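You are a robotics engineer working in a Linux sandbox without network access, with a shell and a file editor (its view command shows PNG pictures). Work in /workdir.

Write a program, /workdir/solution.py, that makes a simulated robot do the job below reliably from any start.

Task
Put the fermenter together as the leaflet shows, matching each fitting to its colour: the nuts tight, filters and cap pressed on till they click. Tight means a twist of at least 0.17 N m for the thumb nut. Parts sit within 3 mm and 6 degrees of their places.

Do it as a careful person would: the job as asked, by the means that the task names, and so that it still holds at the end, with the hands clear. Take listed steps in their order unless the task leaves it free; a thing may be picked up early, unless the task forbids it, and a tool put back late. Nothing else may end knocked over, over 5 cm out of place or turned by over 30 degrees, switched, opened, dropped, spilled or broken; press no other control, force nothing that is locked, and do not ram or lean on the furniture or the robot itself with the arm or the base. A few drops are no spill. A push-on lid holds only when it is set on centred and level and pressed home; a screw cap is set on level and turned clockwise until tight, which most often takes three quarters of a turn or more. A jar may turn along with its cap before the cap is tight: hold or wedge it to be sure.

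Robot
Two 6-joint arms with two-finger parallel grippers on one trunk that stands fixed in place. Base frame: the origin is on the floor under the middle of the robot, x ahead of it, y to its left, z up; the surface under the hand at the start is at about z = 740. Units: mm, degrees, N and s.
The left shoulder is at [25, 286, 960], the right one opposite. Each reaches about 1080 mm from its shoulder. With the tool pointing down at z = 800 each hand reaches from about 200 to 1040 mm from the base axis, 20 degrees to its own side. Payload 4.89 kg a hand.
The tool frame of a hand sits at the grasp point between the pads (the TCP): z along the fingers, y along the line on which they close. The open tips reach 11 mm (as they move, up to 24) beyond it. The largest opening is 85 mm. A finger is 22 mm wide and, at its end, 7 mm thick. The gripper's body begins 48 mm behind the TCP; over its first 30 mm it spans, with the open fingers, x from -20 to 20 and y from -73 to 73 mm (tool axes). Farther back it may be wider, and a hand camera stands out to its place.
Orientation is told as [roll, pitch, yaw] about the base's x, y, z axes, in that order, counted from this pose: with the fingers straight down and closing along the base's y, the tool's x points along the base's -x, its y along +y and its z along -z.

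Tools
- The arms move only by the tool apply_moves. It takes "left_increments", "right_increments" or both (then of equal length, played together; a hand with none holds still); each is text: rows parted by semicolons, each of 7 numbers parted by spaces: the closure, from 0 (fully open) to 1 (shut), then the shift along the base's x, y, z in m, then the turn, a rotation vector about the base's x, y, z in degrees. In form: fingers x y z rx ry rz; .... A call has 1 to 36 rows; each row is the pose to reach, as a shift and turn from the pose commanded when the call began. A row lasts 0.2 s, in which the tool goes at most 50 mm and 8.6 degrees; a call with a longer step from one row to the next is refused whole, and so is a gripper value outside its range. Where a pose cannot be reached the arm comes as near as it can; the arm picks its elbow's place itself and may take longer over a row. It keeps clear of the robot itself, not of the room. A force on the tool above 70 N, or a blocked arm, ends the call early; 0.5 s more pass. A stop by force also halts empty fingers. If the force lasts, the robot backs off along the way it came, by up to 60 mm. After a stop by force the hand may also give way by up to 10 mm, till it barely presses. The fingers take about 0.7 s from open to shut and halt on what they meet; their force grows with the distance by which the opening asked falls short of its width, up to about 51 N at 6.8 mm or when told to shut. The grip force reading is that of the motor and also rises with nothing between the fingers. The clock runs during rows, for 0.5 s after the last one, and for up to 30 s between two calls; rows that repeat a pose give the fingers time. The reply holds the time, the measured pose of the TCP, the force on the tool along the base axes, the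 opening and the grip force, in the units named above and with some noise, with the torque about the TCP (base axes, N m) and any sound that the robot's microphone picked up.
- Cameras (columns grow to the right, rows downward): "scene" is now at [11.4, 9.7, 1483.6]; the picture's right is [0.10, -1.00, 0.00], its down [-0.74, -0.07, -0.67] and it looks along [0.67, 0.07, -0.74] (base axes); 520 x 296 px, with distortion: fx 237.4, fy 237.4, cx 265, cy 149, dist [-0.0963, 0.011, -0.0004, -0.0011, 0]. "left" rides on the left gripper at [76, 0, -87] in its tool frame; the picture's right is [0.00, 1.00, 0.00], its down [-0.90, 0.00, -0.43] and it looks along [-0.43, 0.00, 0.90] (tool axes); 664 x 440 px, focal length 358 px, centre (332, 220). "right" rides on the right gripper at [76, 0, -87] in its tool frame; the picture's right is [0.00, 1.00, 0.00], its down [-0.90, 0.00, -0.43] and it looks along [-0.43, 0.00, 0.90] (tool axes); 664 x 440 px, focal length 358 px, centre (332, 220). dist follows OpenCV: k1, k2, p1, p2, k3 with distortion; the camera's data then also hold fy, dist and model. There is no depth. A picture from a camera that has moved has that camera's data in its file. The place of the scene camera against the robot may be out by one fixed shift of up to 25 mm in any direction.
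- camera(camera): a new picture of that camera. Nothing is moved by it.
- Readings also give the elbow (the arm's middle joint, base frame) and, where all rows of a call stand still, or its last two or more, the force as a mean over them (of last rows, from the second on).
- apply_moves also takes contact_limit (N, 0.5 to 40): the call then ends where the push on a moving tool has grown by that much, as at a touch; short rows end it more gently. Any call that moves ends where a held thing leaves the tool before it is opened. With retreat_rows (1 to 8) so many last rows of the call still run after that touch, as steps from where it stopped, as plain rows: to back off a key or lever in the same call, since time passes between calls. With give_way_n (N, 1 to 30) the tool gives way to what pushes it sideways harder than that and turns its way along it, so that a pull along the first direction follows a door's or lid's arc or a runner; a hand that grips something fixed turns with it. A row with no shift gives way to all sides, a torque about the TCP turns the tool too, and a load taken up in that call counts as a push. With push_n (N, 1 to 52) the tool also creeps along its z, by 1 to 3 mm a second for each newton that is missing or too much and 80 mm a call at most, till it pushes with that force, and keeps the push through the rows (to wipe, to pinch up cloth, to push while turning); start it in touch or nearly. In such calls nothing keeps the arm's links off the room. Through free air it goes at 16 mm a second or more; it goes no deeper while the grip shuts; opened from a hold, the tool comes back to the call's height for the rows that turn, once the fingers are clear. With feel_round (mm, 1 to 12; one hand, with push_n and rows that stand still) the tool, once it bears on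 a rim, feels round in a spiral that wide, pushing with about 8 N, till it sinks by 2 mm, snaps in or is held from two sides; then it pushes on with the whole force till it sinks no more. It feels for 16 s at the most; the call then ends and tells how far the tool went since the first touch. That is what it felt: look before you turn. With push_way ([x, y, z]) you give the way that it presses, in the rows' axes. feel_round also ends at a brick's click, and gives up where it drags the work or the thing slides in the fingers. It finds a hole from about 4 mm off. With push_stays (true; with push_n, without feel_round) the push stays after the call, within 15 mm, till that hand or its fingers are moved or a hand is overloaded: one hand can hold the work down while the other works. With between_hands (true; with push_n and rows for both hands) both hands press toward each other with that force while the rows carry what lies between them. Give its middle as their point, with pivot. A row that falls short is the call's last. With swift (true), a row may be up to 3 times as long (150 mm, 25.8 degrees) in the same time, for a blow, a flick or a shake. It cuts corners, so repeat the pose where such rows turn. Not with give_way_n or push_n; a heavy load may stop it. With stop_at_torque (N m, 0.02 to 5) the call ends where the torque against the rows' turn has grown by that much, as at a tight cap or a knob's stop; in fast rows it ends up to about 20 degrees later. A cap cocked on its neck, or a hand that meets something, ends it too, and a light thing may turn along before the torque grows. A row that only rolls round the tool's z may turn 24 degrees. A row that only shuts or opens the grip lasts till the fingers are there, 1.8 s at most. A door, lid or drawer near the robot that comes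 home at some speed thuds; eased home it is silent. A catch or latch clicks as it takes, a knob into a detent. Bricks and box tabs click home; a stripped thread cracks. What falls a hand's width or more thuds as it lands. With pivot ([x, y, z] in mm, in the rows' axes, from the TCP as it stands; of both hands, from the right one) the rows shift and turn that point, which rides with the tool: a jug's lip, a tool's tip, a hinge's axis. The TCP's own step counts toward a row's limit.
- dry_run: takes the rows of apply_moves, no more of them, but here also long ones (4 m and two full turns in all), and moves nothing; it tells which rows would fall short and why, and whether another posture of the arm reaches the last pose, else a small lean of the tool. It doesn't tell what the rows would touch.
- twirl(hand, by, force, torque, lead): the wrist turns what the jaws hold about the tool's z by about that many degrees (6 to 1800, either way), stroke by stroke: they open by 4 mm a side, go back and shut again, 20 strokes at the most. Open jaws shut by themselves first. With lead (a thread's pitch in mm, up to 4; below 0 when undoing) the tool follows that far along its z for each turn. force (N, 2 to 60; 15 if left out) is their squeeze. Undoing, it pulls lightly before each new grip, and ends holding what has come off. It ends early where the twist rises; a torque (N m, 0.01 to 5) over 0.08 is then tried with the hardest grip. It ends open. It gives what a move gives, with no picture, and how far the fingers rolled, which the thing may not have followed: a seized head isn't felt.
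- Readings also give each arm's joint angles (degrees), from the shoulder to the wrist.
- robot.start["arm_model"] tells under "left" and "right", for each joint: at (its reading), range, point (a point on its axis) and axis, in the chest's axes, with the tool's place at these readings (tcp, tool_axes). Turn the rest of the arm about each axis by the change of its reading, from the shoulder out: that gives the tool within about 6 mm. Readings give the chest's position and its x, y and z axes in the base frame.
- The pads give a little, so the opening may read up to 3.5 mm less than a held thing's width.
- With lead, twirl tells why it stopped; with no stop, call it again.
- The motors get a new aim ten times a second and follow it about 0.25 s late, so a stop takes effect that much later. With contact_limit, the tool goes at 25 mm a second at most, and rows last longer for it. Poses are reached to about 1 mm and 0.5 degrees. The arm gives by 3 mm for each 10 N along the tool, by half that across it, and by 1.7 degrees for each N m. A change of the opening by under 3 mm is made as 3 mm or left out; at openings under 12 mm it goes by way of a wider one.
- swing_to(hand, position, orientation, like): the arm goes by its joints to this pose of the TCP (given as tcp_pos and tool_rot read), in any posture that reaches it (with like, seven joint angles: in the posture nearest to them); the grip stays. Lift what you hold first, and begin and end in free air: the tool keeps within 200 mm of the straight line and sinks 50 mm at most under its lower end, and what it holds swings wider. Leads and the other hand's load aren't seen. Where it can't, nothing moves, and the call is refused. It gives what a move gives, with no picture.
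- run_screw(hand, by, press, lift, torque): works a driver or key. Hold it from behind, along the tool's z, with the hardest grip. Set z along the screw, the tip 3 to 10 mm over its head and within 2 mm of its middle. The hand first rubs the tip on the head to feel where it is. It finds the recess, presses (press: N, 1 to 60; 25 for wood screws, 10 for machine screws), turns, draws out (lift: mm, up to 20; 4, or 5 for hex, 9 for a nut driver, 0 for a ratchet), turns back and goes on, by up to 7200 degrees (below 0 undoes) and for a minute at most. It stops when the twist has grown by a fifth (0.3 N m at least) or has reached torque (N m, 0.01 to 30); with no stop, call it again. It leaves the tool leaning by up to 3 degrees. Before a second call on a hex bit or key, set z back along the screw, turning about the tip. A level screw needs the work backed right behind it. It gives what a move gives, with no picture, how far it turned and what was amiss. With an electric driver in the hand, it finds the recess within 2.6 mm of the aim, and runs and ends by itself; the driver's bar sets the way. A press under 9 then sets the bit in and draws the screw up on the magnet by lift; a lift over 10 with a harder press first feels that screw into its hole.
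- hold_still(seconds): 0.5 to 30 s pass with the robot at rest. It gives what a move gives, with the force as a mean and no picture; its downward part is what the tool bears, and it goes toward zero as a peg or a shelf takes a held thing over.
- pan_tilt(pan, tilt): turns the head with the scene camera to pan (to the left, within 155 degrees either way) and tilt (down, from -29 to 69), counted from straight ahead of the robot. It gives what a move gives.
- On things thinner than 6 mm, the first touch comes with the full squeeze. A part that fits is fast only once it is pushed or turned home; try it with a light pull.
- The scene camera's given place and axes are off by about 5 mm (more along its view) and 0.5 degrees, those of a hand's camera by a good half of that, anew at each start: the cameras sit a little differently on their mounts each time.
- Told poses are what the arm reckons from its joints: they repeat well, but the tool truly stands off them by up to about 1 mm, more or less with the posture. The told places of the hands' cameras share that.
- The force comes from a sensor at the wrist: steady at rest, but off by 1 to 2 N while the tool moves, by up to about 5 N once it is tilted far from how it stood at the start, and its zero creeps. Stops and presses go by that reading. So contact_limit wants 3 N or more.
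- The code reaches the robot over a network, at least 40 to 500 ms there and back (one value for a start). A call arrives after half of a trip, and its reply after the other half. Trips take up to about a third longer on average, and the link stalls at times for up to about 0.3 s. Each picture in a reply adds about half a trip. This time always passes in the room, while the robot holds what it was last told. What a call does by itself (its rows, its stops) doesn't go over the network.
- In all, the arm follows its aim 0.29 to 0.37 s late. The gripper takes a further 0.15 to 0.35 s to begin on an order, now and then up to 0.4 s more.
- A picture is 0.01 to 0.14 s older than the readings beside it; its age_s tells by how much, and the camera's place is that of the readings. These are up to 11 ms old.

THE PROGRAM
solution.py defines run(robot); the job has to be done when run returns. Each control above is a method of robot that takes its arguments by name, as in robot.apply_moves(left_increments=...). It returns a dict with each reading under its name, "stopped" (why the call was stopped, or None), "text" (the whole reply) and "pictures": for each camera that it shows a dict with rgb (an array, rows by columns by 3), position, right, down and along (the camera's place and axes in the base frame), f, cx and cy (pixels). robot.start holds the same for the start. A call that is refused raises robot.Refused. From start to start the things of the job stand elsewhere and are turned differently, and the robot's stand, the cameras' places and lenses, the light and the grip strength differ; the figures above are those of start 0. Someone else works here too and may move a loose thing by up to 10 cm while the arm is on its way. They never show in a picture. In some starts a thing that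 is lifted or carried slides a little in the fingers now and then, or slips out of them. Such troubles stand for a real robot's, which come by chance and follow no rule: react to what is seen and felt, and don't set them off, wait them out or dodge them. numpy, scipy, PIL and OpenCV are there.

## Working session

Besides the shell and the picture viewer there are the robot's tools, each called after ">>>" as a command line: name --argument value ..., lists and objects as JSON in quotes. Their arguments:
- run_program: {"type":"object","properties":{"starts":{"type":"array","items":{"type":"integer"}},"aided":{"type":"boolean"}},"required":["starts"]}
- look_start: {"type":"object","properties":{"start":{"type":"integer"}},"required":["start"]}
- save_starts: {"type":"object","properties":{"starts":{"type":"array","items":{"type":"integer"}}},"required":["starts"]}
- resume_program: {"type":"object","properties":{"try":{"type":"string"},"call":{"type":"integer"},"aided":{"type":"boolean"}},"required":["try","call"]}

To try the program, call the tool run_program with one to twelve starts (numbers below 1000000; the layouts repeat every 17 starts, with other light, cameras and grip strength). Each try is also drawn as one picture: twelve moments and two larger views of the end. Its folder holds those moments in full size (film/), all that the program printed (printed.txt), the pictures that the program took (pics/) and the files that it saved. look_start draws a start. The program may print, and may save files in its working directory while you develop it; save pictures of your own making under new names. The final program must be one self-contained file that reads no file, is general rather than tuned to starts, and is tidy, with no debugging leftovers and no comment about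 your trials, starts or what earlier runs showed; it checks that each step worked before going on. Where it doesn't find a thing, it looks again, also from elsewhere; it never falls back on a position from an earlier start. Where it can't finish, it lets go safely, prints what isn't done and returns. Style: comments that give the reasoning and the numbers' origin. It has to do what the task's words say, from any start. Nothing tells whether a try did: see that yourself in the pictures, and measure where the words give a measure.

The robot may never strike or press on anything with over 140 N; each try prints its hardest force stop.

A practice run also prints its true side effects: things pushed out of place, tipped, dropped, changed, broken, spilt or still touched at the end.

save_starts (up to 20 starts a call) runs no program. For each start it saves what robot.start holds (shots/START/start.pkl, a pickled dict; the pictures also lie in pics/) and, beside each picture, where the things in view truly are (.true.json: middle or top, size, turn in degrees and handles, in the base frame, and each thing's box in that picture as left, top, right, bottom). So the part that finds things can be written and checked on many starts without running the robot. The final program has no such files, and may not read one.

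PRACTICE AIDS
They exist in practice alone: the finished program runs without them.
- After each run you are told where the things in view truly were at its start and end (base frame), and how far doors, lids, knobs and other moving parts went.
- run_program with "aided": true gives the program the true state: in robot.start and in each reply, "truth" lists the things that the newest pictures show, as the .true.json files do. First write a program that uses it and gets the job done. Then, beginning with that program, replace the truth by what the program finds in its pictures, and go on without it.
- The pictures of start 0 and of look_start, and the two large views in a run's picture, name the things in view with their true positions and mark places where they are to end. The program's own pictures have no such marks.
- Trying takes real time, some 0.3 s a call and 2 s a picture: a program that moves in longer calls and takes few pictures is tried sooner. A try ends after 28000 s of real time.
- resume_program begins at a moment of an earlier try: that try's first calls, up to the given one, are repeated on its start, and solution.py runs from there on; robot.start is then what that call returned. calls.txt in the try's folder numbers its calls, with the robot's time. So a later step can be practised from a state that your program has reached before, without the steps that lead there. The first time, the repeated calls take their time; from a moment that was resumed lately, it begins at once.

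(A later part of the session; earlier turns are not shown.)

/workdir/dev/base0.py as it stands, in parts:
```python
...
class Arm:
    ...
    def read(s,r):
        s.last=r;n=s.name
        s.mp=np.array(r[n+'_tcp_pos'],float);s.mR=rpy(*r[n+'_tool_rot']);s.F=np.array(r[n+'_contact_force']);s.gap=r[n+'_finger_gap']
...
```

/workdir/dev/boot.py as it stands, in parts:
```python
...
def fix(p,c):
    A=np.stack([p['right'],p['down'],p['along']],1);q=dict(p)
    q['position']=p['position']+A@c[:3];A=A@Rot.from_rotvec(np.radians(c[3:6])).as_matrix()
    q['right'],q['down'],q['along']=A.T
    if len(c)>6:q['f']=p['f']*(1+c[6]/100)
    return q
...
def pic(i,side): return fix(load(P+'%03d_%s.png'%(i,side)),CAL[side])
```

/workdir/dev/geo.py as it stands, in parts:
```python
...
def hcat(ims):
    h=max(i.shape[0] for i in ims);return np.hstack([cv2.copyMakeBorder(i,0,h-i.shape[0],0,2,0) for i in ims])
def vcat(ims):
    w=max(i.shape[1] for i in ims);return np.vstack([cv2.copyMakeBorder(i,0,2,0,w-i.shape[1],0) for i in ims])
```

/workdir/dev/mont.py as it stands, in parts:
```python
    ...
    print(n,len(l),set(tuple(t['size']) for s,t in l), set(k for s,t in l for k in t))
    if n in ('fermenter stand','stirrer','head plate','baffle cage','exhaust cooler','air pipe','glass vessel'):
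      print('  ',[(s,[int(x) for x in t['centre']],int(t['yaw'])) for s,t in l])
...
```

View /workdir/v/a.png

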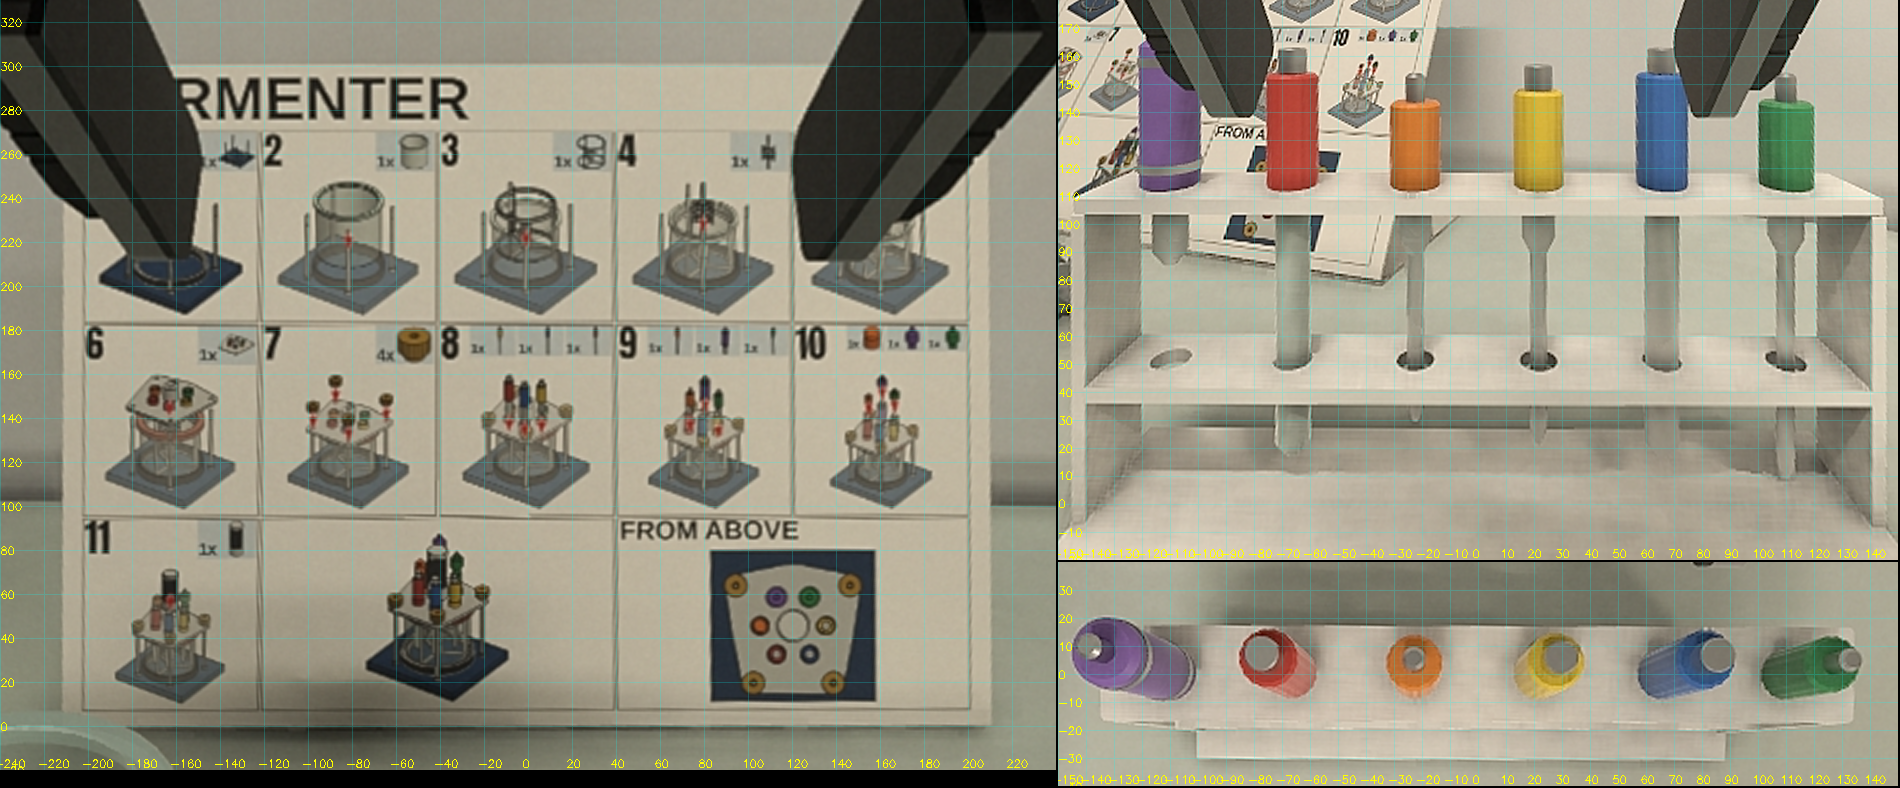

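```bash
cd /workdir; mkdir -p src; cat > src/00_head.py <<'E'
"""Put the bench fermenter together as its leaflet shows.

Order (leaflet steps 2 to 11): vessel, baffle cage, stirrer, gasket, head plate, four thumb
nuts, three probes, two pipes and the cooler, cap and two filters, motor.

Every part is handled alike.  Its wire model is fitted to the edges in the hand cameras'
pictures; an arm and a grasp are chosen that reach, and keep clear, at both ends of the way; the
part is measured again between the fingers, set down by feel, and looked at in its place.

Units are mm, degrees and N.  A pose is a 4 x 4 matrix in the base frame.  The parts' sizes are
read off pictures of the kit; those of the hand come from the robot's description.
"""
import itertools
from functools import cached_property, lru_cache

import cv2
import numpy as np
from scipy.optimize import least_squares
from scipy.spatial.transform import Rotation

UP = np.array([0.0, 0.0, 1.0])
FINGERS_DOWN = np.diag([-1.0, 1.0, -1.0])       # the tool's axes at orientation [0, 0, 0]


class Setback(Exception):
    """A step did not work out; the message says what was seen or felt."""


# ---------------------------------------------------------------------------------- geometry

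def pose_at(place=(0, 0, 0), axes=None):
    pose = np.eye(4)
    pose[:3, 3] = place
    if axes is not None:
        pose[:3, :3] = axes
    return pose


def turn(yaw=0.0, pitch=0.0, roll=0.0):
    return Rotation.from_euler("xyz", [roll, pitch, yaw], degrees=True).as_matrix()


def shifted(pose, by):
    return pose_at(pose[:3, 3] + by, pose[:3, :3])


def apply(pose, points):
    return np.asarray(points, float) @ pose[:3, :3].T + pose[:3, 3]


def inverse(pose):
    return pose_at(-pose[:3, 3] @ pose[:3, :3], pose[:3, :3].T)


def nudges(steps):
    """Poses from rows of (shift, rotation vector)."""
    steps = np.atleast_2d(steps)
    poses = np.tile(np.eye(4), (len(steps), 1, 1))
    poses[:, :3, :3] = Rotation.from_rotvec(steps[:, 3:], degrees=True).as_matrix()
    poses[:, :3, 3] = steps[:, :3]
    return poses


def turn_between(start, end):
    return Rotation.from_matrix(end[:3, :3] @ start[:3, :3].T).as_rotvec(degrees=True)


def distance(first, second):
    return float(np.linalg.norm(first[:3, 3] - second[:3, 3]))


def angle(first, second):
    return float(np.degrees(np.arccos(np.clip(first @ second, -1, 1))))


def heading(vector):
    return float(np.degrees(np.arctan2(vector[1], vector[0])))


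def polar(radius, bearing, z=0.0):
    return np.array([radius * np.cos(np.radians(bearing)), radius * np.sin(np.radians(bearing)), z])


def wrap(degrees):
    return (degrees + 180) % 360 - 180


def unit(vectors):
    return vectors / np.maximum(np.linalg.norm(vectors, axis=-1, keepdims=True), 1e-9)
E
cat > src/10_shapes.py <<'E'


# ------------------------------------------------------------------------------------ shapes

class Shape:
    """A wire model: turned bodies along z, straight edges, and spots of known colour."""

    def __init__(self, spacing, see_through=False):
        self.spacing = spacing          # between the points at which edges are sampled
        self.see_through = see_through
        self.cones = []                 # x, y, z0, r0, z1, r1, bore
        self.blocks = []                # x, y, half length, half width, top: obstacles only
        self.spots = []                 # point, colour
        self.points = np.zeros((0, 3))
        self.tangents = np.zeros((0, 3))

    def _add(self, points, tangents):
        self.points = np.vstack([self.points, points])
        self.tangents = np.vstack([self.tangents, np.broadcast_to(tangents, points.shape)])

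    def ring(self, radius, z, at=(0, 0)):
        count = max(10, int(2 * np.pi * radius / self.spacing))
        out = np.array([polar(1, 360 * k / count) for k in range(count)])
        self._add(radius * out + [at[0], at[1], z], np.cross(UP, out))
        return self

    def turned(self, profile, at=(0, 0), bore=0.0, rings=True):
        """A body with this (radius, z) outline, listed upwards."""
        for (r0, z0), (r1, z1) in zip(profile, profile[1:]):
            if z1 > z0:
                self.cones.append((at[0], at[1], z0, r0, z1, r1, bore))
        for radius, z in profile if rings else ():
            self.ring(radius, z, at)
        if bore and rings:
            self.ring(bore, profile[-1][1], at)
        return self

    def line(self, *corners):
        for start, end in zip(np.array(corners, float), np.array(corners[1:], float)):
            self._add(self._between(start, end), unit(end - start))
        return self

    def paint(self, colour, *points):
        self.spots += [(np.array(point, float), colour) for point in points]
        return self

    def _between(self, start, end):
        count = max(1, round(np.linalg.norm(end - start) / self.spacing))
        return start + np.outer((np.arange(count) + 0.5) / count, end - start)

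    @cached_property
    def middle(self):
        heights = np.r_[self.points[:, 2], [cone[k] for cone in self.cones for k in (2, 4)]]
        return UP * (heights.min() + heights.max()) / 2

    @cached_property
    def radius(self):
        return float(np.linalg.norm(self.points[:, :2], axis=1).max())

    def hides(self, points, eye):
        """Which points have one of the bodies between them and the eye (all in own axes)."""
        if self.see_through or not self.cones:
            return np.zeros(len(points), bool)
        x, y, z0, r0, z1, r1, bore = np.array(self.cones).T[:, :, None]
        ray = eye - points
        rise = np.where(np.abs(ray[:, 2]) < 1e-6, 1e-6, ray[:, 2])
        skin = 0.15                     # bodies are shrunk so that they don't hide their own rims
        ends = np.clip([(z0 + skin - points[:, 2]) / rise, (z1 - skin - points[:, 2]) / rise], 0, 1)
        enter, leave = ends.min(0), ends.max(0)
        px, py = points[:, 0] - x, points[:, 1] - y
        nearest = -(px * ray[:, 0] + py * ray[:, 1]) / (ray[:, 0] ** 2 + ray[:, 1] ** 2 + 1e-9)
        along = np.array([enter, np.clip(nearest, enter, leave), leave])
        radial = np.hypot(px + along * ray[:, 0], py + along * ray[:, 1])
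        outer = r0 + (r1 - r0) * (points[:, 2] + along * rise - z0) / (z1 - z0)
        return ((leave > enter) & (radial < outer - skin).any(0)
                & (radial.max(0) > bore + skin)).any(0)

    def edges(self, eye):
        """Points and tangents of the creases and outlines that show from the eye (own axes)."""
        points, tangents = [self.points], [self.tangents]
        for x, y, z0, r0, z1, r1, _ in self.cones:
            away = eye[:2] - (x, y)
            cosine = (r0 + (r1 - r0) * (eye[2] - z0) / (z1 - z0)) / max(np.hypot(*away), 1e-6)
            for side in (1, -1) if abs(cosine) < 1 else ():
                bearing = heading(away) + side * np.degrees(np.arccos(cosine))
                low, high = polar(r0, bearing, z0), polar(r1, bearing, z1)
                points.append(self._between(low, high) + (x, y, 0))
                tangents.append(np.broadcast_to(unit(high - low), points[-1].shape))
        points, tangents = np.vstack(points), np.vstack(tangents)
        shown = ~self.hides(points, eye)
        return points[shown], tangents[shown]


# The stand's axes: origin on the table under the vessel's seat, y towards the wide pair of rods.
RODS = [polar(72, bearing)[:2] for bearing in (35, 235, 145, 305)]      # listed crosswise
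ROD_TOP = 142.0
PORTS = {colour: polar(34, 60 * k)[:2]
         for k, colour in enumerate(("yellow", "green", "purple", "orange", "red", "blue"))}
PORT_HEIGHT = 16.0      # above the head plate's underside
RACK_TOP = 114.0        # the fittings hang in the rack by their shoulders


def stand_shape():
    shape = Shape(5).turned([(60.5, 14), (60.5, 26)], bore=54, rings=False)
    shape.ring(60.5, 26).ring(54, 26)
    shape.line((-85, -78, 14), (85, -78, 14), (85, 78, 14), (-85, 78, 14), (-85, -78, 14))
    for rod in RODS:
        shape.turned([(3, 16), (3, ROD_TOP)], rod, rings=False).ring(6, 16, rod)
    shape.blocks.append((0, 0, 85, 78, 14))
    return shape.paint("navy", *[(x, y, 14) for x in (-75, 75) for y in (-68, -25, 10, 68)])


def plate_shape():
    shape = Shape(3).turned([(13, 6), (13, 32)], rings=False).ring(13, 32).ring(4.6, 32)
    shape.cones.append((0, 0, 0, 62, 6, 62, 0))
    for colour, port in PORTS.items():
        shape.turned([(10, 6), (10, PORT_HEIGHT)], port, bore=6.6)
        shape.paint(colour, *[polar(8.3, bearing, PORT_HEIGHT) + (*port, 0) for bearing in (0, 180)])
    for rod in RODS:
        shape.ring(3.5, 6, rod)
    shape.line((-41, -70, 6), (41, -70, 6))
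    for side in (1, -1):
        shape.line((side * 52.1, -60.9, 6), (side * 69.8, 39.4, 6))
        shape.line((side * 61, 52.1, 6), (side * 11, 62, 6))
    shape.blocks += [(0, 25, 70, 28, 6), (0, -35, 58, 35, 6)]
    return shape


def cage_shape():
    shape = Shape(5).turned([(48, 77), (48, 85)], bore=45).ring(45, 77)
    shape.turned([(48, 0), (48, 4)], bore=44, rings=False).ring(48, 4).ring(44, 4)
    shape.turned([(7.5, 4), (7.5, 48)], rings=False).ring(7.5, 48).ring(5, 48)
    for bearing in (0, 120, 240):
        shape.line(polar(42, bearing, 4), polar(42, bearing, 90), polar(49, bearing, 90))
        shape.blocks.append((*polar(45.5, bearing)[:2], 2.5, 2.5, 90))
        for side in (90, -90):
            edge = polar(2, bearing + side, 4)
            shape.line(polar(9, bearing) + edge, polar(42, bearing) + edge)
    return shape


def stirrer_shape():
    """From the blunt foot upwards; two six-bladed wheels, the longer end of the shaft on top."""
    shape = Shape(2).turned([(1.5, 0), (4, 4), (4, 99), (1, 106)], rings=False)
    for z in (35, 57):
        for bearing in range(30, 360, 60):
            shape.line(polar(10, bearing, z - 5), polar(20, bearing, z - 5),
                       polar(20, bearing, z + 5), polar(10, bearing, z + 5))
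        shape.cones.append((0, 0, z - 1, 14, z + 1, 14, 0))
    return shape


def fitting_shape(colour, length, stem, body, height, nub):
    """A probe or pipe, from its shoulder: stem below, coloured body and metal nub above."""
    neck = [(stem, -25), (6, -19)] if stem < 6 else []
    point = [(stem / 3, -length), (stem, 5 - length)]
    shape = Shape(2).turned(point + neck + [(6, 0)], rings=False)
    shape.turned([(body, 0), (body, height - 1.5)]).turned([(nub, height - 1.5), (nub, height + 9.5)], rings=False)
    shape.ring(nub, height + 9.5).ring(nub, height)
    return shape.paint(colour, *[(0, 0, share * height) for share in (0.25, 0.4, 0.55)],
                       *[polar(body - 1.5, bearing, height - 1) for bearing in (0, 90, 180, 270)])


def filter_shape(colour):
    shape = Shape(1.5).turned([(7, 0), (7, 12), (9, 12), (11, 14.5), (11, 28.5), (8, 31),
                               (3.5, 31), (3.5, 39.5)], rings=False)
    shape.ring(7, 0).ring(9, 12).ring(8, 31).ring(3.5, 39.5)
    return shape.paint(colour, (0, 0, 21), (0, 0, 4), (0, 7, 21), (0, -7, 21), (0, 0, 34))


def leaflet_shape():
    """The A3 board leans back by 30 degrees; its frames and blue top view mark it."""
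    def at(across, up):
        return across, up * 0.5, 4 + up * 0.866

    shape = Shape(14).line(at(-210, 0), at(210, 0), at(210, 300), at(-210, 300), at(-210, 0))
    shape.line(at(84, 12), at(158, 12), at(158, 80), at(84, 80), at(84, 12))
    for up in (95, 183):
        shape.line(at(-200, up), at(200, up))
    for across, foot in ((-120, 7), (-40, 95), (40, 7), (120, 95)):
        shape.line(at(across, foot), at(across, 271))
    shape.blocks += [(0, 150, 212, 150 - up * 0.5, 4 + (up + 20) * 0.866) for up in range(0, 300, 20)]
    return shape.paint("navy", at(89, 35), at(153, 35), at(89, 18), at(153, 18))


def rack_shape():
    shape = Shape(10).line((-135, -18, RACK_TOP), (135, -18, RACK_TOP))
    shape.blocks += [(0, 0, 136, 19, RACK_TOP), (0, 0, 136, 32, 7)]
    return shape


class Kind:
    """What a part looks like and how it can come to rest on the table."""

    def __init__(self, shape, upright=0.0, lying=None, repeat=0):
        self.shape = shape
        self.repeat = repeat            # the turn after which it looks the same; 0 if round
        self.rests = {}
        if upright is not None:
            self.rests["upright"] = pose_at(UP * upright)
        if lying is not None:
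            self.rests["lying"] = pose_at(UP * lying, turn(pitch=90)) @ pose_at(-shape.middle)


KINDS = {
    "stand": Kind(stand_shape(), repeat=360),
    "leaflet": Kind(leaflet_shape(), repeat=360),
    "rack": Kind(rack_shape(), repeat=180),
    "holder": Kind(Shape(3).turned([(25, 0), (25, 6)]).turned([(7.5, 6), (7.5, 29)], bore=4.6)
                   .paint("white", *[polar(20, bearing, 6) for bearing in range(0, 360, 60)])),
    "vessel": Kind(Shape(5, see_through=True).turned([(53, 0), (53, 95), (57, 95), (57, 100)], bore=50, rings=False)
                   .ring(57, 100).ring(50, 100).ring(53, 0)),
    "cage": Kind(cage_shape(), repeat=120),
    "stirrer": Kind(stirrer_shape(), upright=None, lying=17.6),
    "gasket": Kind(Shape(5).turned([(61, 0), (61, 10)], bore=48)
                   .paint("red", *[polar(55, bearing, 10) for bearing in range(0, 360, 45)])),
    "head plate": Kind(plate_shape(), repeat=360),
    "nut": Kind(Shape(1.5).turned([(7.5, 0), (7.5, 6)], rings=False).turned([(12, 6), (12, 18)]).ring(3.3, 18)
                .paint("brass", *[polar(8, bearing, 18) for bearing in range(0, 360, 60)])),
    "temperature probe": Kind(fitting_shape("yellow", 92, 3, 9, 34, 5), RACK_TOP),
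    "oxygen probe": Kind(fitting_shape("blue", 96, 6, 9, 40, 5), RACK_TOP),
    "acidity probe": Kind(fitting_shape("red", 96, 6, 9, 40, 5), RACK_TOP),
    "sampling pipe": Kind(fitting_shape("orange", 84, 3, 9, 30, 3.5), RACK_TOP),
    "exhaust cooler": Kind(fitting_shape("purple", 28, 6, 10, 52, 3.5), RACK_TOP),
    "air pipe": Kind(fitting_shape("green", 104, 3, 9, 30, 3.5), RACK_TOP),
    "cap": Kind(Shape(1.2).turned([(8, 0), (8, 16), (6.5, 18)])
                .paint("orange", (0, 0, 9), *[polar(4, bearing, 16) for bearing in (0, 120, 240)])),
    "exhaust filter": Kind(filter_shape("purple"), upright=None, lying=11),
    "air filter": Kind(filter_shape("green"), upright=None, lying=11),
    "motor": Kind(Shape(3).turned([(17, 0), (17, 18), (17, 78), (17, 84), (15, 86)])
                  .paint("black", (0, 0, 30), (0, 0, 40))),
}
E
cat > src/20_vision.py <<'E'


# ------------------------------------------------------------------------------------ vision

DIRECTIONS = 8          # edges are sorted into this many orientations

# Hue (degrees) and least saturation of each paint, once the table is balanced to its pale green.
TABLE_COLOUR = np.array([146.0, 152.0, 138.0])
HUES = {"red": (-15, 16, 0.45), "orange": (14, 33, 0.55), "brass": (28, 56, 0.45),
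        "yellow": (40, 62, 0.5), "green": (105, 165, 0.35), "blue": (200, 232, 0.45),
        "navy": (190, 240, 0.2), "purple": (250, 295, 0.25)}


def tip_reach(gap):
    """How far the tips stand beyond the TCP: the pads swing on 57 mm links."""
    return np.sqrt(57.15 ** 2 - (gap / 2 - 5.9) ** 2) - 32.65


def told_camera(picture):
    axes = np.column_stack([picture[key] for key in ("right", "down", "along")])
    return pose_at(picture["position"], Rotation.from_matrix(axes).as_matrix())


class Shot:
    """A hand camera's picture, with the poses of the camera and of the hand that carries it."""

    def __init__(self, picture, camera, tool, gap):
        self.camera, self.tool, self.gap = camera, tool, gap
        self.focal = picture["f"]
        self.centre = np.array([picture["cx"], picture["cy"]]) - 0.5
        self.image = cv2.GaussianBlur(np.asarray(picture["rgb"], np.float32), (0, 0), 0.8)
        self.size = np.array(self.image.shape[1::-1])

    def project(self, points, camera=None):
        camera = self.camera if camera is None else camera
        local = (points - camera[:3, 3]) @ camera[:3, :3]
        return self.centre + self.focal * local[..., :2] / np.maximum(local[..., 2:], 1.0)

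    def on_level(self, pixels, z):
        """Where the rays through these pixels come down to the height z."""
        rays = np.c_[(pixels - self.centre) / self.focal, np.ones(len(pixels))] @ self.camera[:3, :3].T
        eye = self.camera[:3, 3]
        return eye + rays * ((z - eye[2]) / np.minimum(rays[:, 2:], -1e-3))

    def cells(self, pixels):
        """Row and column indices."""
        index = np.clip(np.rint(pixels), 0, self.size - 1).astype(int)
        return index[..., 1], index[..., 0]

    def shows(self, points):
        """Which points lie in the frame and not behind a finger."""
        pixels = self.project(points)
        shown = ((pixels > 3) & (pixels < self.size - 4)).all(1)
        to_tool = inverse(self.tool)
        start = apply(to_tool, points)
        ray = apply(to_tool, self.camera[:3, 3]) - start + 1e-9
        tip, pad = tip_reach(self.gap), self.gap / 2
        finger = [((-12, pad - 0.3, tip - 38), (12, pad + 8, tip + 1)),
                  ((-8, pad + 7, tip - 40), (8, pad + 14, tip - 5)),
                  ((-20, pad - 2, tip - 90), (20, pad + 34, tip - 36))]
        for box, side in itertools.product(finger, (1, -1)):
            cuts = (np.array(box)[:, None] * (1, side, 1) - start) / ray
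            shown &= np.maximum(cuts.min(0).max(1), 0) > cuts.max(0).min(1)
        return shown

    @cached_property
    def slopes(self):
        """The gradient of the colour channel that changes most, in grey levels per pixel."""
        across, down = (cv2.Sobel(self.image, cv2.CV_32F, *order) / 8 for order in ((1, 0), (0, 1)))
        channel = np.argmax(across ** 2 + down ** 2, axis=2)[..., None]
        return [np.take_along_axis(slope, channel, 2)[..., 0] for slope in (across, down)]

    @cached_property
    def faintest(self):
        """The weakest gradient that stands out from this picture's grain."""
        return max(1.6, 2.6 * float(np.percentile(np.hypot(*self.slopes), 40)))

    @cached_property
    def edge_distance(self):
        """For each orientation, every pixel's distance to the nearest such edge."""
        across, down = self.slopes
        edges = cv2.Canny((across * 16).astype(np.int16), (down * 16).astype(np.int16),
                          16 * self.faintest, 26 * self.faintest, L2gradient=True) > 0
        direction = np.arctan2(down, across) * DIRECTIONS / np.pi
        maps = []
        for k in range(DIRECTIONS):
            alike = np.abs((direction - k + DIRECTIONS / 2) % DIRECTIONS - DIRECTIONS / 2) < 1.15
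            maps.append(cv2.distanceTransform((~(edges & alike)).astype(np.uint8), cv2.DIST_L2, 3))
        return np.minimum(maps, 100)

    @cached_property
    def colours(self):
        """A mask for each paint.  The table fills most of the view and gives the white balance."""
        pixels = self.image[::4, ::4].reshape(-1, 3)
        table = np.median(pixels[pixels[:, 1] > 0.6 * np.percentile(pixels[:, 1], 70)], axis=0)
        balanced = (self.image * (TABLE_COLOUR / table)).astype(np.float32)
        hue, saturation, value = cv2.split(cv2.cvtColor(balanced, cv2.COLOR_RGB2HSV))
        masks = {name: ((hue - low) % 360 < high - low) & (saturation > least) & (value > 25)
                 for name, (low, high, least) in HUES.items()}
        masks["brass"] |= (self.image[..., :2].min(2) > 225) & (saturation > 0.1)       # glare
        masks["black"] = value < 75
        masks["white"] = (value > 110) & (saturation < 0.2) & (balanced[..., 0] > 0.99 * balanced[..., 1])
        return masks

    def find_edges(self, pixels, normals, reach):
        """Offset along each normal to the likeliest edge within reach, and a weight for it."""
        steps = np.arange(-reach - 1, reach + 1.1, 0.5)
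        lines = (pixels[:, None] + steps[:, None] * normals[:, None]).astype(np.float32)
        profile = cv2.remap(self.image, lines[..., 0], lines[..., 1], cv2.INTER_CUBIC,
                            borderMode=cv2.BORDER_REPLICATE)
        slope = np.sqrt(((profile[:, 2:] - profile[:, :-2]) ** 2).mean(2))
        before, here, after = slope[:, :-2], slope[:, 1:-1], slope[:, 2:]
        steps = steps[2:-2]
        peaks = (here >= before) & (here > after) & (here > 0.7 * self.faintest)
        best = (np.arange(len(pixels)),
                np.argmax(peaks * np.sqrt(here) * np.exp(-(steps / reach) ** 2), axis=1))
        bend = np.minimum(before[best] - 2 * here[best] + after[best], -1e-6)
        offsets = steps[best[1]] + np.clip(0.25 * (before[best] - after[best]) / bend, -0.5, 0.5)
        return offsets, peaks[best] * np.minimum(1, here[best] / (3 * self.faintest))


class Outline:
    """The edges that a shape should show in one shot when it stands near a given pose."""

    def __init__(self, shape, pose, shot, others=()):
        self.shape, self.shot = shape, shot
        eye = shot.camera[:3, 3]

        def in_sight(points):
            shown = shot.shows(points)
            for other, place in others:
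                back = inverse(place)
                shown &= ~other.hides(apply(back, points), apply(back, eye))
            return shown

        points, tangents = shape.edges(apply(inverse(pose), eye))
        shown = in_sight(apply(pose, np.vstack([points] + [spot for spot, _ in shape.spots])))
        self.spots = list(itertools.compress(shape.spots, shown[len(points):]))
        shown = shown[:len(points)]
        self.share = float(shown.mean())
        self.points = points[shown]
        along = unit(self.pixels(pose, 0.1 * tangents[shown]) - self.pixels(pose))
        self.normals = along[:, ::-1] * (1, -1)
        direction = np.arctan2(self.normals[:, 1], self.normals[:, 0]) * DIRECTIONS / np.pi
        self.directions = np.rint(direction).astype(int) % DIRECTIONS

    def pixels(self, pose, offset=0.0, camera=None):
        return self.shot.project(apply(pose, self.points + offset), camera)

    def _cells(self, poses, points):
        return self.shot.cells(self.shot.project(
            points @ poses[:, :3, :3].transpose(0, 2, 1) + poses[:, None, :3, 3]))

    def scores(self, poses, slack, most=90):
        """For each pose, how well edges (to within slack pixels) and colours agree: 0 to 1."""
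        if not len(self.points):
            return np.zeros(len(poses))
        some = np.unique(np.linspace(0, len(self.points) - 1, most).astype(int))
        cells, directions = self._cells(poses, self.points[some]), self.directions[some]
        along, across = (np.exp(-0.5 * (self.shot.edge_distance[(way, *cells)] / slack) ** 2).mean(1)
                         for way in (directions, (directions + DIRECTIONS // 2) % DIRECTIONS))
        # Print and clutter have edges in every direction, so crossing edges count against a match.
        score = along - 0.3 * across
        if self.spots:
            rows, columns = self._cells(poses, np.array([spot for spot, _ in self.spots]))
            score *= 0.3 + 0.7 * np.mean([self.shot.colours[colour][rows[:, k], columns[:, k]]
                                          for k, (_, colour) in enumerate(self.spots)], axis=0)
        return score

    def match(self, pose, reach):
        """Pair each point with an edge of the picture."""
        pixels = self.pixels(pose)
        offsets, self.weights = self.shot.find_edges(pixels, self.normals, reach)
        self.found = pixels + offsets[:, None] * self.normals

    def misses(self, pose, camera=None):
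        """Distance in pixels from each point to the edge that it is paired with."""
        return ((self.pixels(pose, camera=camera) - self.found) * self.normals).sum(1)


def fit(shape, pose, shots, spread, about=None, others=(), search=True):
    """Fit a shape to pictures; returns its pose and the match's score.

    spread says how far it may be off: three shifts and three turns in the axes of the pose
    `about` (by default the base's axes at the shape's middle), 0 for those that are known.
    others are (shape, pose) pairs that may stand in front of it.
    """
    spread = np.array(spread, float)
    about = pose_at(apply(pose, shape.middle)) if about is None else about
    local = inverse(about) @ pose
    free = np.flatnonzero(spread)

    def posed(steps):
        return about @ nudges(steps) @ local

    def outlines(step):
        views = [Outline(shape, posed(step)[0], shot, others) for shot in shots]
        return [view for view in views if len(view.points) >= 12]

    def scores(views, steps, slack, most=90):
        poses = posed(steps)
        return np.average([view.scores(poses, slack, most) for view in views], axis=0,
                          weights=[len(view.points) for view in views])

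    step = np.zeros(6)
    scatter = np.random.default_rng(0).normal(size=(150 * len(free), 6))
    scatter[0] = 0
    for scale, slack in ((1.2, 3.0), (0.5, 2.0), (0.2, 1.2)) if search else ():
        views = outlines(step)
        if not views:
            return pose, 0.0
        steps = step + scale * spread * scatter
        unlikely = 0.004 * ((steps[:, free] / spread[free]) ** 2).sum(1)
        step = steps[np.argmax(scores(views, steps, slack) - unlikely)]

    for reach in (3.0, 2.0, 1.5):
        views = outlines(step)
        if not views:
            return pose, 0.0
        for view in views:
            view.match(posed(step)[0], reach)
        weights = np.concatenate([view.weights for view in views])
        trials = posed(np.vstack([step, step + 0.01 * np.eye(6)[free]]))
        misses, *probed = (np.concatenate([view.misses(trial) for view in views]) for trial in trials)
        slopes = (np.array(probed) - misses).T / 0.01
        change = np.zeros(len(free))
        for _ in range(5):              # least squares, reweighted so that stray edges drop out
            trust = weights / (1 + ((misses + slopes @ change) / (0.3 * reach)) ** 2)
            change = -np.linalg.solve(slopes.T * trust @ slopes + np.diag(spread[free] ** -2),
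                                      slopes.T @ (trust * misses) + step[free] / spread[free] ** 2)
        step[free] += change
    return posed(step)[0], float(scores(views, step, 1.2, 400)[0])


def detect(kind, rest, shot, table, height_doubt, count=1):
    """Search a whole picture for a part that rests so on the table; returns (score, pose) pairs."""
    shape = kind.shape
    period = kind.repeat if abs(rest[2, 2]) > 0.9 else 360
    extent = np.linalg.norm(apply(rest, shape.points)[:, :2], axis=1).max()
    yaw_step = float(np.clip(np.degrees(6 / extent), 3, 20))    # moves the far edges by 6 mm
    stances = [pose_at(UP * table, turn(yaw)) @ rest for yaw in np.arange(0, max(period, 1), yaw_step)]

    # Only such pixels are tried as have the first spot's colour or, for bare metal and glass, as
    # lie on an edge.
    if shape.spots:
        anchor, likely = shape.spots[0][0], shot.colours[shape.spots[0][1]]
    else:
        anchor, likely = shape.points[0], shot.edge_distance.min(0) < 3
    pixels = 3 * np.argwhere(likely[::3, ::3])[:, ::-1]
    places = shot.on_level(pixels, table + apply(rest, anchor)[2])
    near = (np.linalg.norm(places - shot.camera[:3, 3], axis=1) < 750) & shot.shows(places)
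    places, tiles = places[near], (pixels[near] // 110) @ (1, 100)

    candidates = []
    for tile in np.unique(tiles):       # within a tile the part looks much the same everywhere
        spots = places[tiles == tile]
        for stance in stances:
            poses = np.tile(stance, (len(spots), 1, 1))
            poses[:, :3, 3] += spots - apply(stance, anchor)
            view = Outline(shape, poses[len(poses) // 2], shot)
            if view.share > 0.3:
                scores = view.scores(poses, 2.5, 40)
                candidates += [(scores[k], poses[k]) for k in np.argsort(-scores)[:1 + 20 * (count > 1)]]

    def distinct(matches, limit, by_turn):
        kept = []
        for score, pose in sorted(matches, key=lambda match: -match[0]):
            if len(kept) < limit and all(
                    np.linalg.norm(apply(pose, shape.middle) - apply(other, shape.middle)) > 12
                    or by_turn and np.linalg.norm(turn_between(pose, other)) > 25 for _, other in kept):
                kept.append((score, pose))
        return kept

    results = []
    for score, pose in distinct(candidates, count + 4, True):
        if score > 0.25:
            pose, score = fit(shape, pose, [shot], (3, 3, height_doubt, 0, 0, yaw_step * (period > 0) / 2))
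            if Outline(shape, pose, shot).share > 0.55:
                results.append((score, pose))
    return distinct(results, count, False)
E
cat > dev/dv.py <<'E'
import glob,sys,json,pickle,time,os
HERE=os.path.dirname(os.path.abspath(__file__))
for f in sorted(glob.glob(HERE+'/../src/*.py')): exec(compile(open(f).read(),f,'exec'))
from geo import load,hcat,vcat
np.set_printoptions(precision=2,suppress=True,linewidth=170)
MOUNT=pose_at([76,0,-87],np.array([[0,1,0],[-.902,0,-.4317],[-.4317,0,.902]]).T)
def mkshot(p,gap=85):
    c=told_camera(p);s=Shot(p,c,c@inverse(MOUNT),gap);s.rgb=p['rgb'];return s
def overlay(shot,items,sc=3,crop=True,pad=14,size=None,text=None):
    im=np.clip(getattr(shot,'rgb',shot.image),0,255).astype(np.uint8)[:,:,::-1]
    px=[];cols=[]
    for it in items:
        v=Outline(it[0],it[1],shot,it[2] if len(it)>2 else ())
        if not len(v.points): continue
        v.match(it[1],2.0);m=v.misses(it[1])
        px.append(v.pixels(it[1]));cols+=[(0,255,0) if abs(a)<0.7 and w>0 else (0,0,255) if w>0 else (255,0,255) for a,w in zip(m,v.weights)]
    px=np.vstack(px) if px else np.array([[0,0],[663,439.]])
    lo=np.maximum(px.min(0)-pad,0).astype(int) if crop else np.array([0,0]);hi=np.minimum(px.max(0)+pad,shot.size).astype(int) if crop else shot.size
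    if size: sc=size/max(hi-lo)
    im=cv2.resize(im[lo[1]:hi[1],lo[0]:hi[0]],None,fx=sc,fy=sc,interpolation=cv2.INTER_CUBIC)
    for p,c in zip(px,cols): cv2.circle(im,tuple(np.rint((p-lo+.5)*sc-.5).astype(int)),1 if sc>1.3 else 0,c,-1)
    im=im[::-1,::-1].copy()
    if text: cv2.putText(im,text,(2,12),0,.42,(0,255,255),1)
    return im
def grid(ims,cols): return vcat([hcat(ims[i:i+cols]) for i in range(0,len(ims),cols)])
E
cat > dev/t1.py <<'E'
from dv import *
import boot
S=lambda i:mkshot(boot.pic(i,'left' if i<75 else 'right'))
ims=[]
for name,ids in [('stand',[5,10,15]),('vessel',[30,24,10]),('cage',[35,40,45]),('stirrer',[20,24,10]),('gasket',[66,71]),('head plate',[50,55,60]),('nut',[97,102,107]),('cap',[77,82]),('air filter',[87,92]),('motor',[107,111]),('holder',[111,116]),('air pipe',[125,121,139]),('exhaust cooler',[130,121]),('oxygen probe',[134,121])]:
    k=KINDS[name];sh=[S(i) for i in ids];t=time.time()
    r=detect(k,list(k.rests.values())[0],sh[0],740,1)
    if not r: print(name,'none');continue
    pose,sc=fit(k.shape,r[0][1],sh,(1,1,1,0,0,2*(k.repeat>0 or 'lying' in k.rests)))
    print(name,round(r[0][0],2),round(sc,2),apply(pose,k.shape.middle),pose[2,3].round(1),round(heading(pose[:,1])-90,1),'%.1fs'%(time.time()-t))
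    ims+=[overlay(s,[(k.shape,pose)],size=330) for s in sh[:2]]
cv2.imwrite('../v/a.png',grid(ims,7))
E
cd dev; python3 t1.py
```

```text
stand 0.8 0.67 [724.01  82.09 822.61] 744.6 -94.2 2.3s
vessel 0.7 0.65 [821.92 242.81 790.37] 740.4 0.0 0.3s
cage 0.69 0.65 [822.21 465.2  784.71] 739.7 -265.0 0.7s
stirrer 0.6 0.59 [867.33  41.03 757.96] 758.0 -108.1 1.2s
gasket 0.75 0.74 [627.67 305.37 745.29] 740.3 0.0 0.2s
head plate 0.85 0.72 [629.76 487.86 756.44] 740.4 -153.1 0.5s
nut 0.92 0.81 [ 538.95 -180.4   748.87] 739.9 0.0 0.3s
cap 0.81 0.78 [ 608.16 -423.99  748.84] 739.8 0.0 0.2s
air filter 0.6 0.55 [ 625.68 -238.52  750.52] 750.5 -77.4 0.4s
motor 0.77 0.61 [ 596.53 -125.41  782.91] 739.9 0.0 0.3s
holder 0.58 0.5 [632.25 -49.87 754.79] 740.3 0.0 0.2s
air pipe 0.67 0.53 [ 828.57 -335.23  821.91] 854.2 0.0 0.3s
exhaust cooler 0.67 0.64 [ 772.4  -122.35  869.69] 852.9 0.0 0.2s
oxygen probe 0.59 0.49 [ 817.51 -292.91  830.72] 854.0 0.0 0.2s
```

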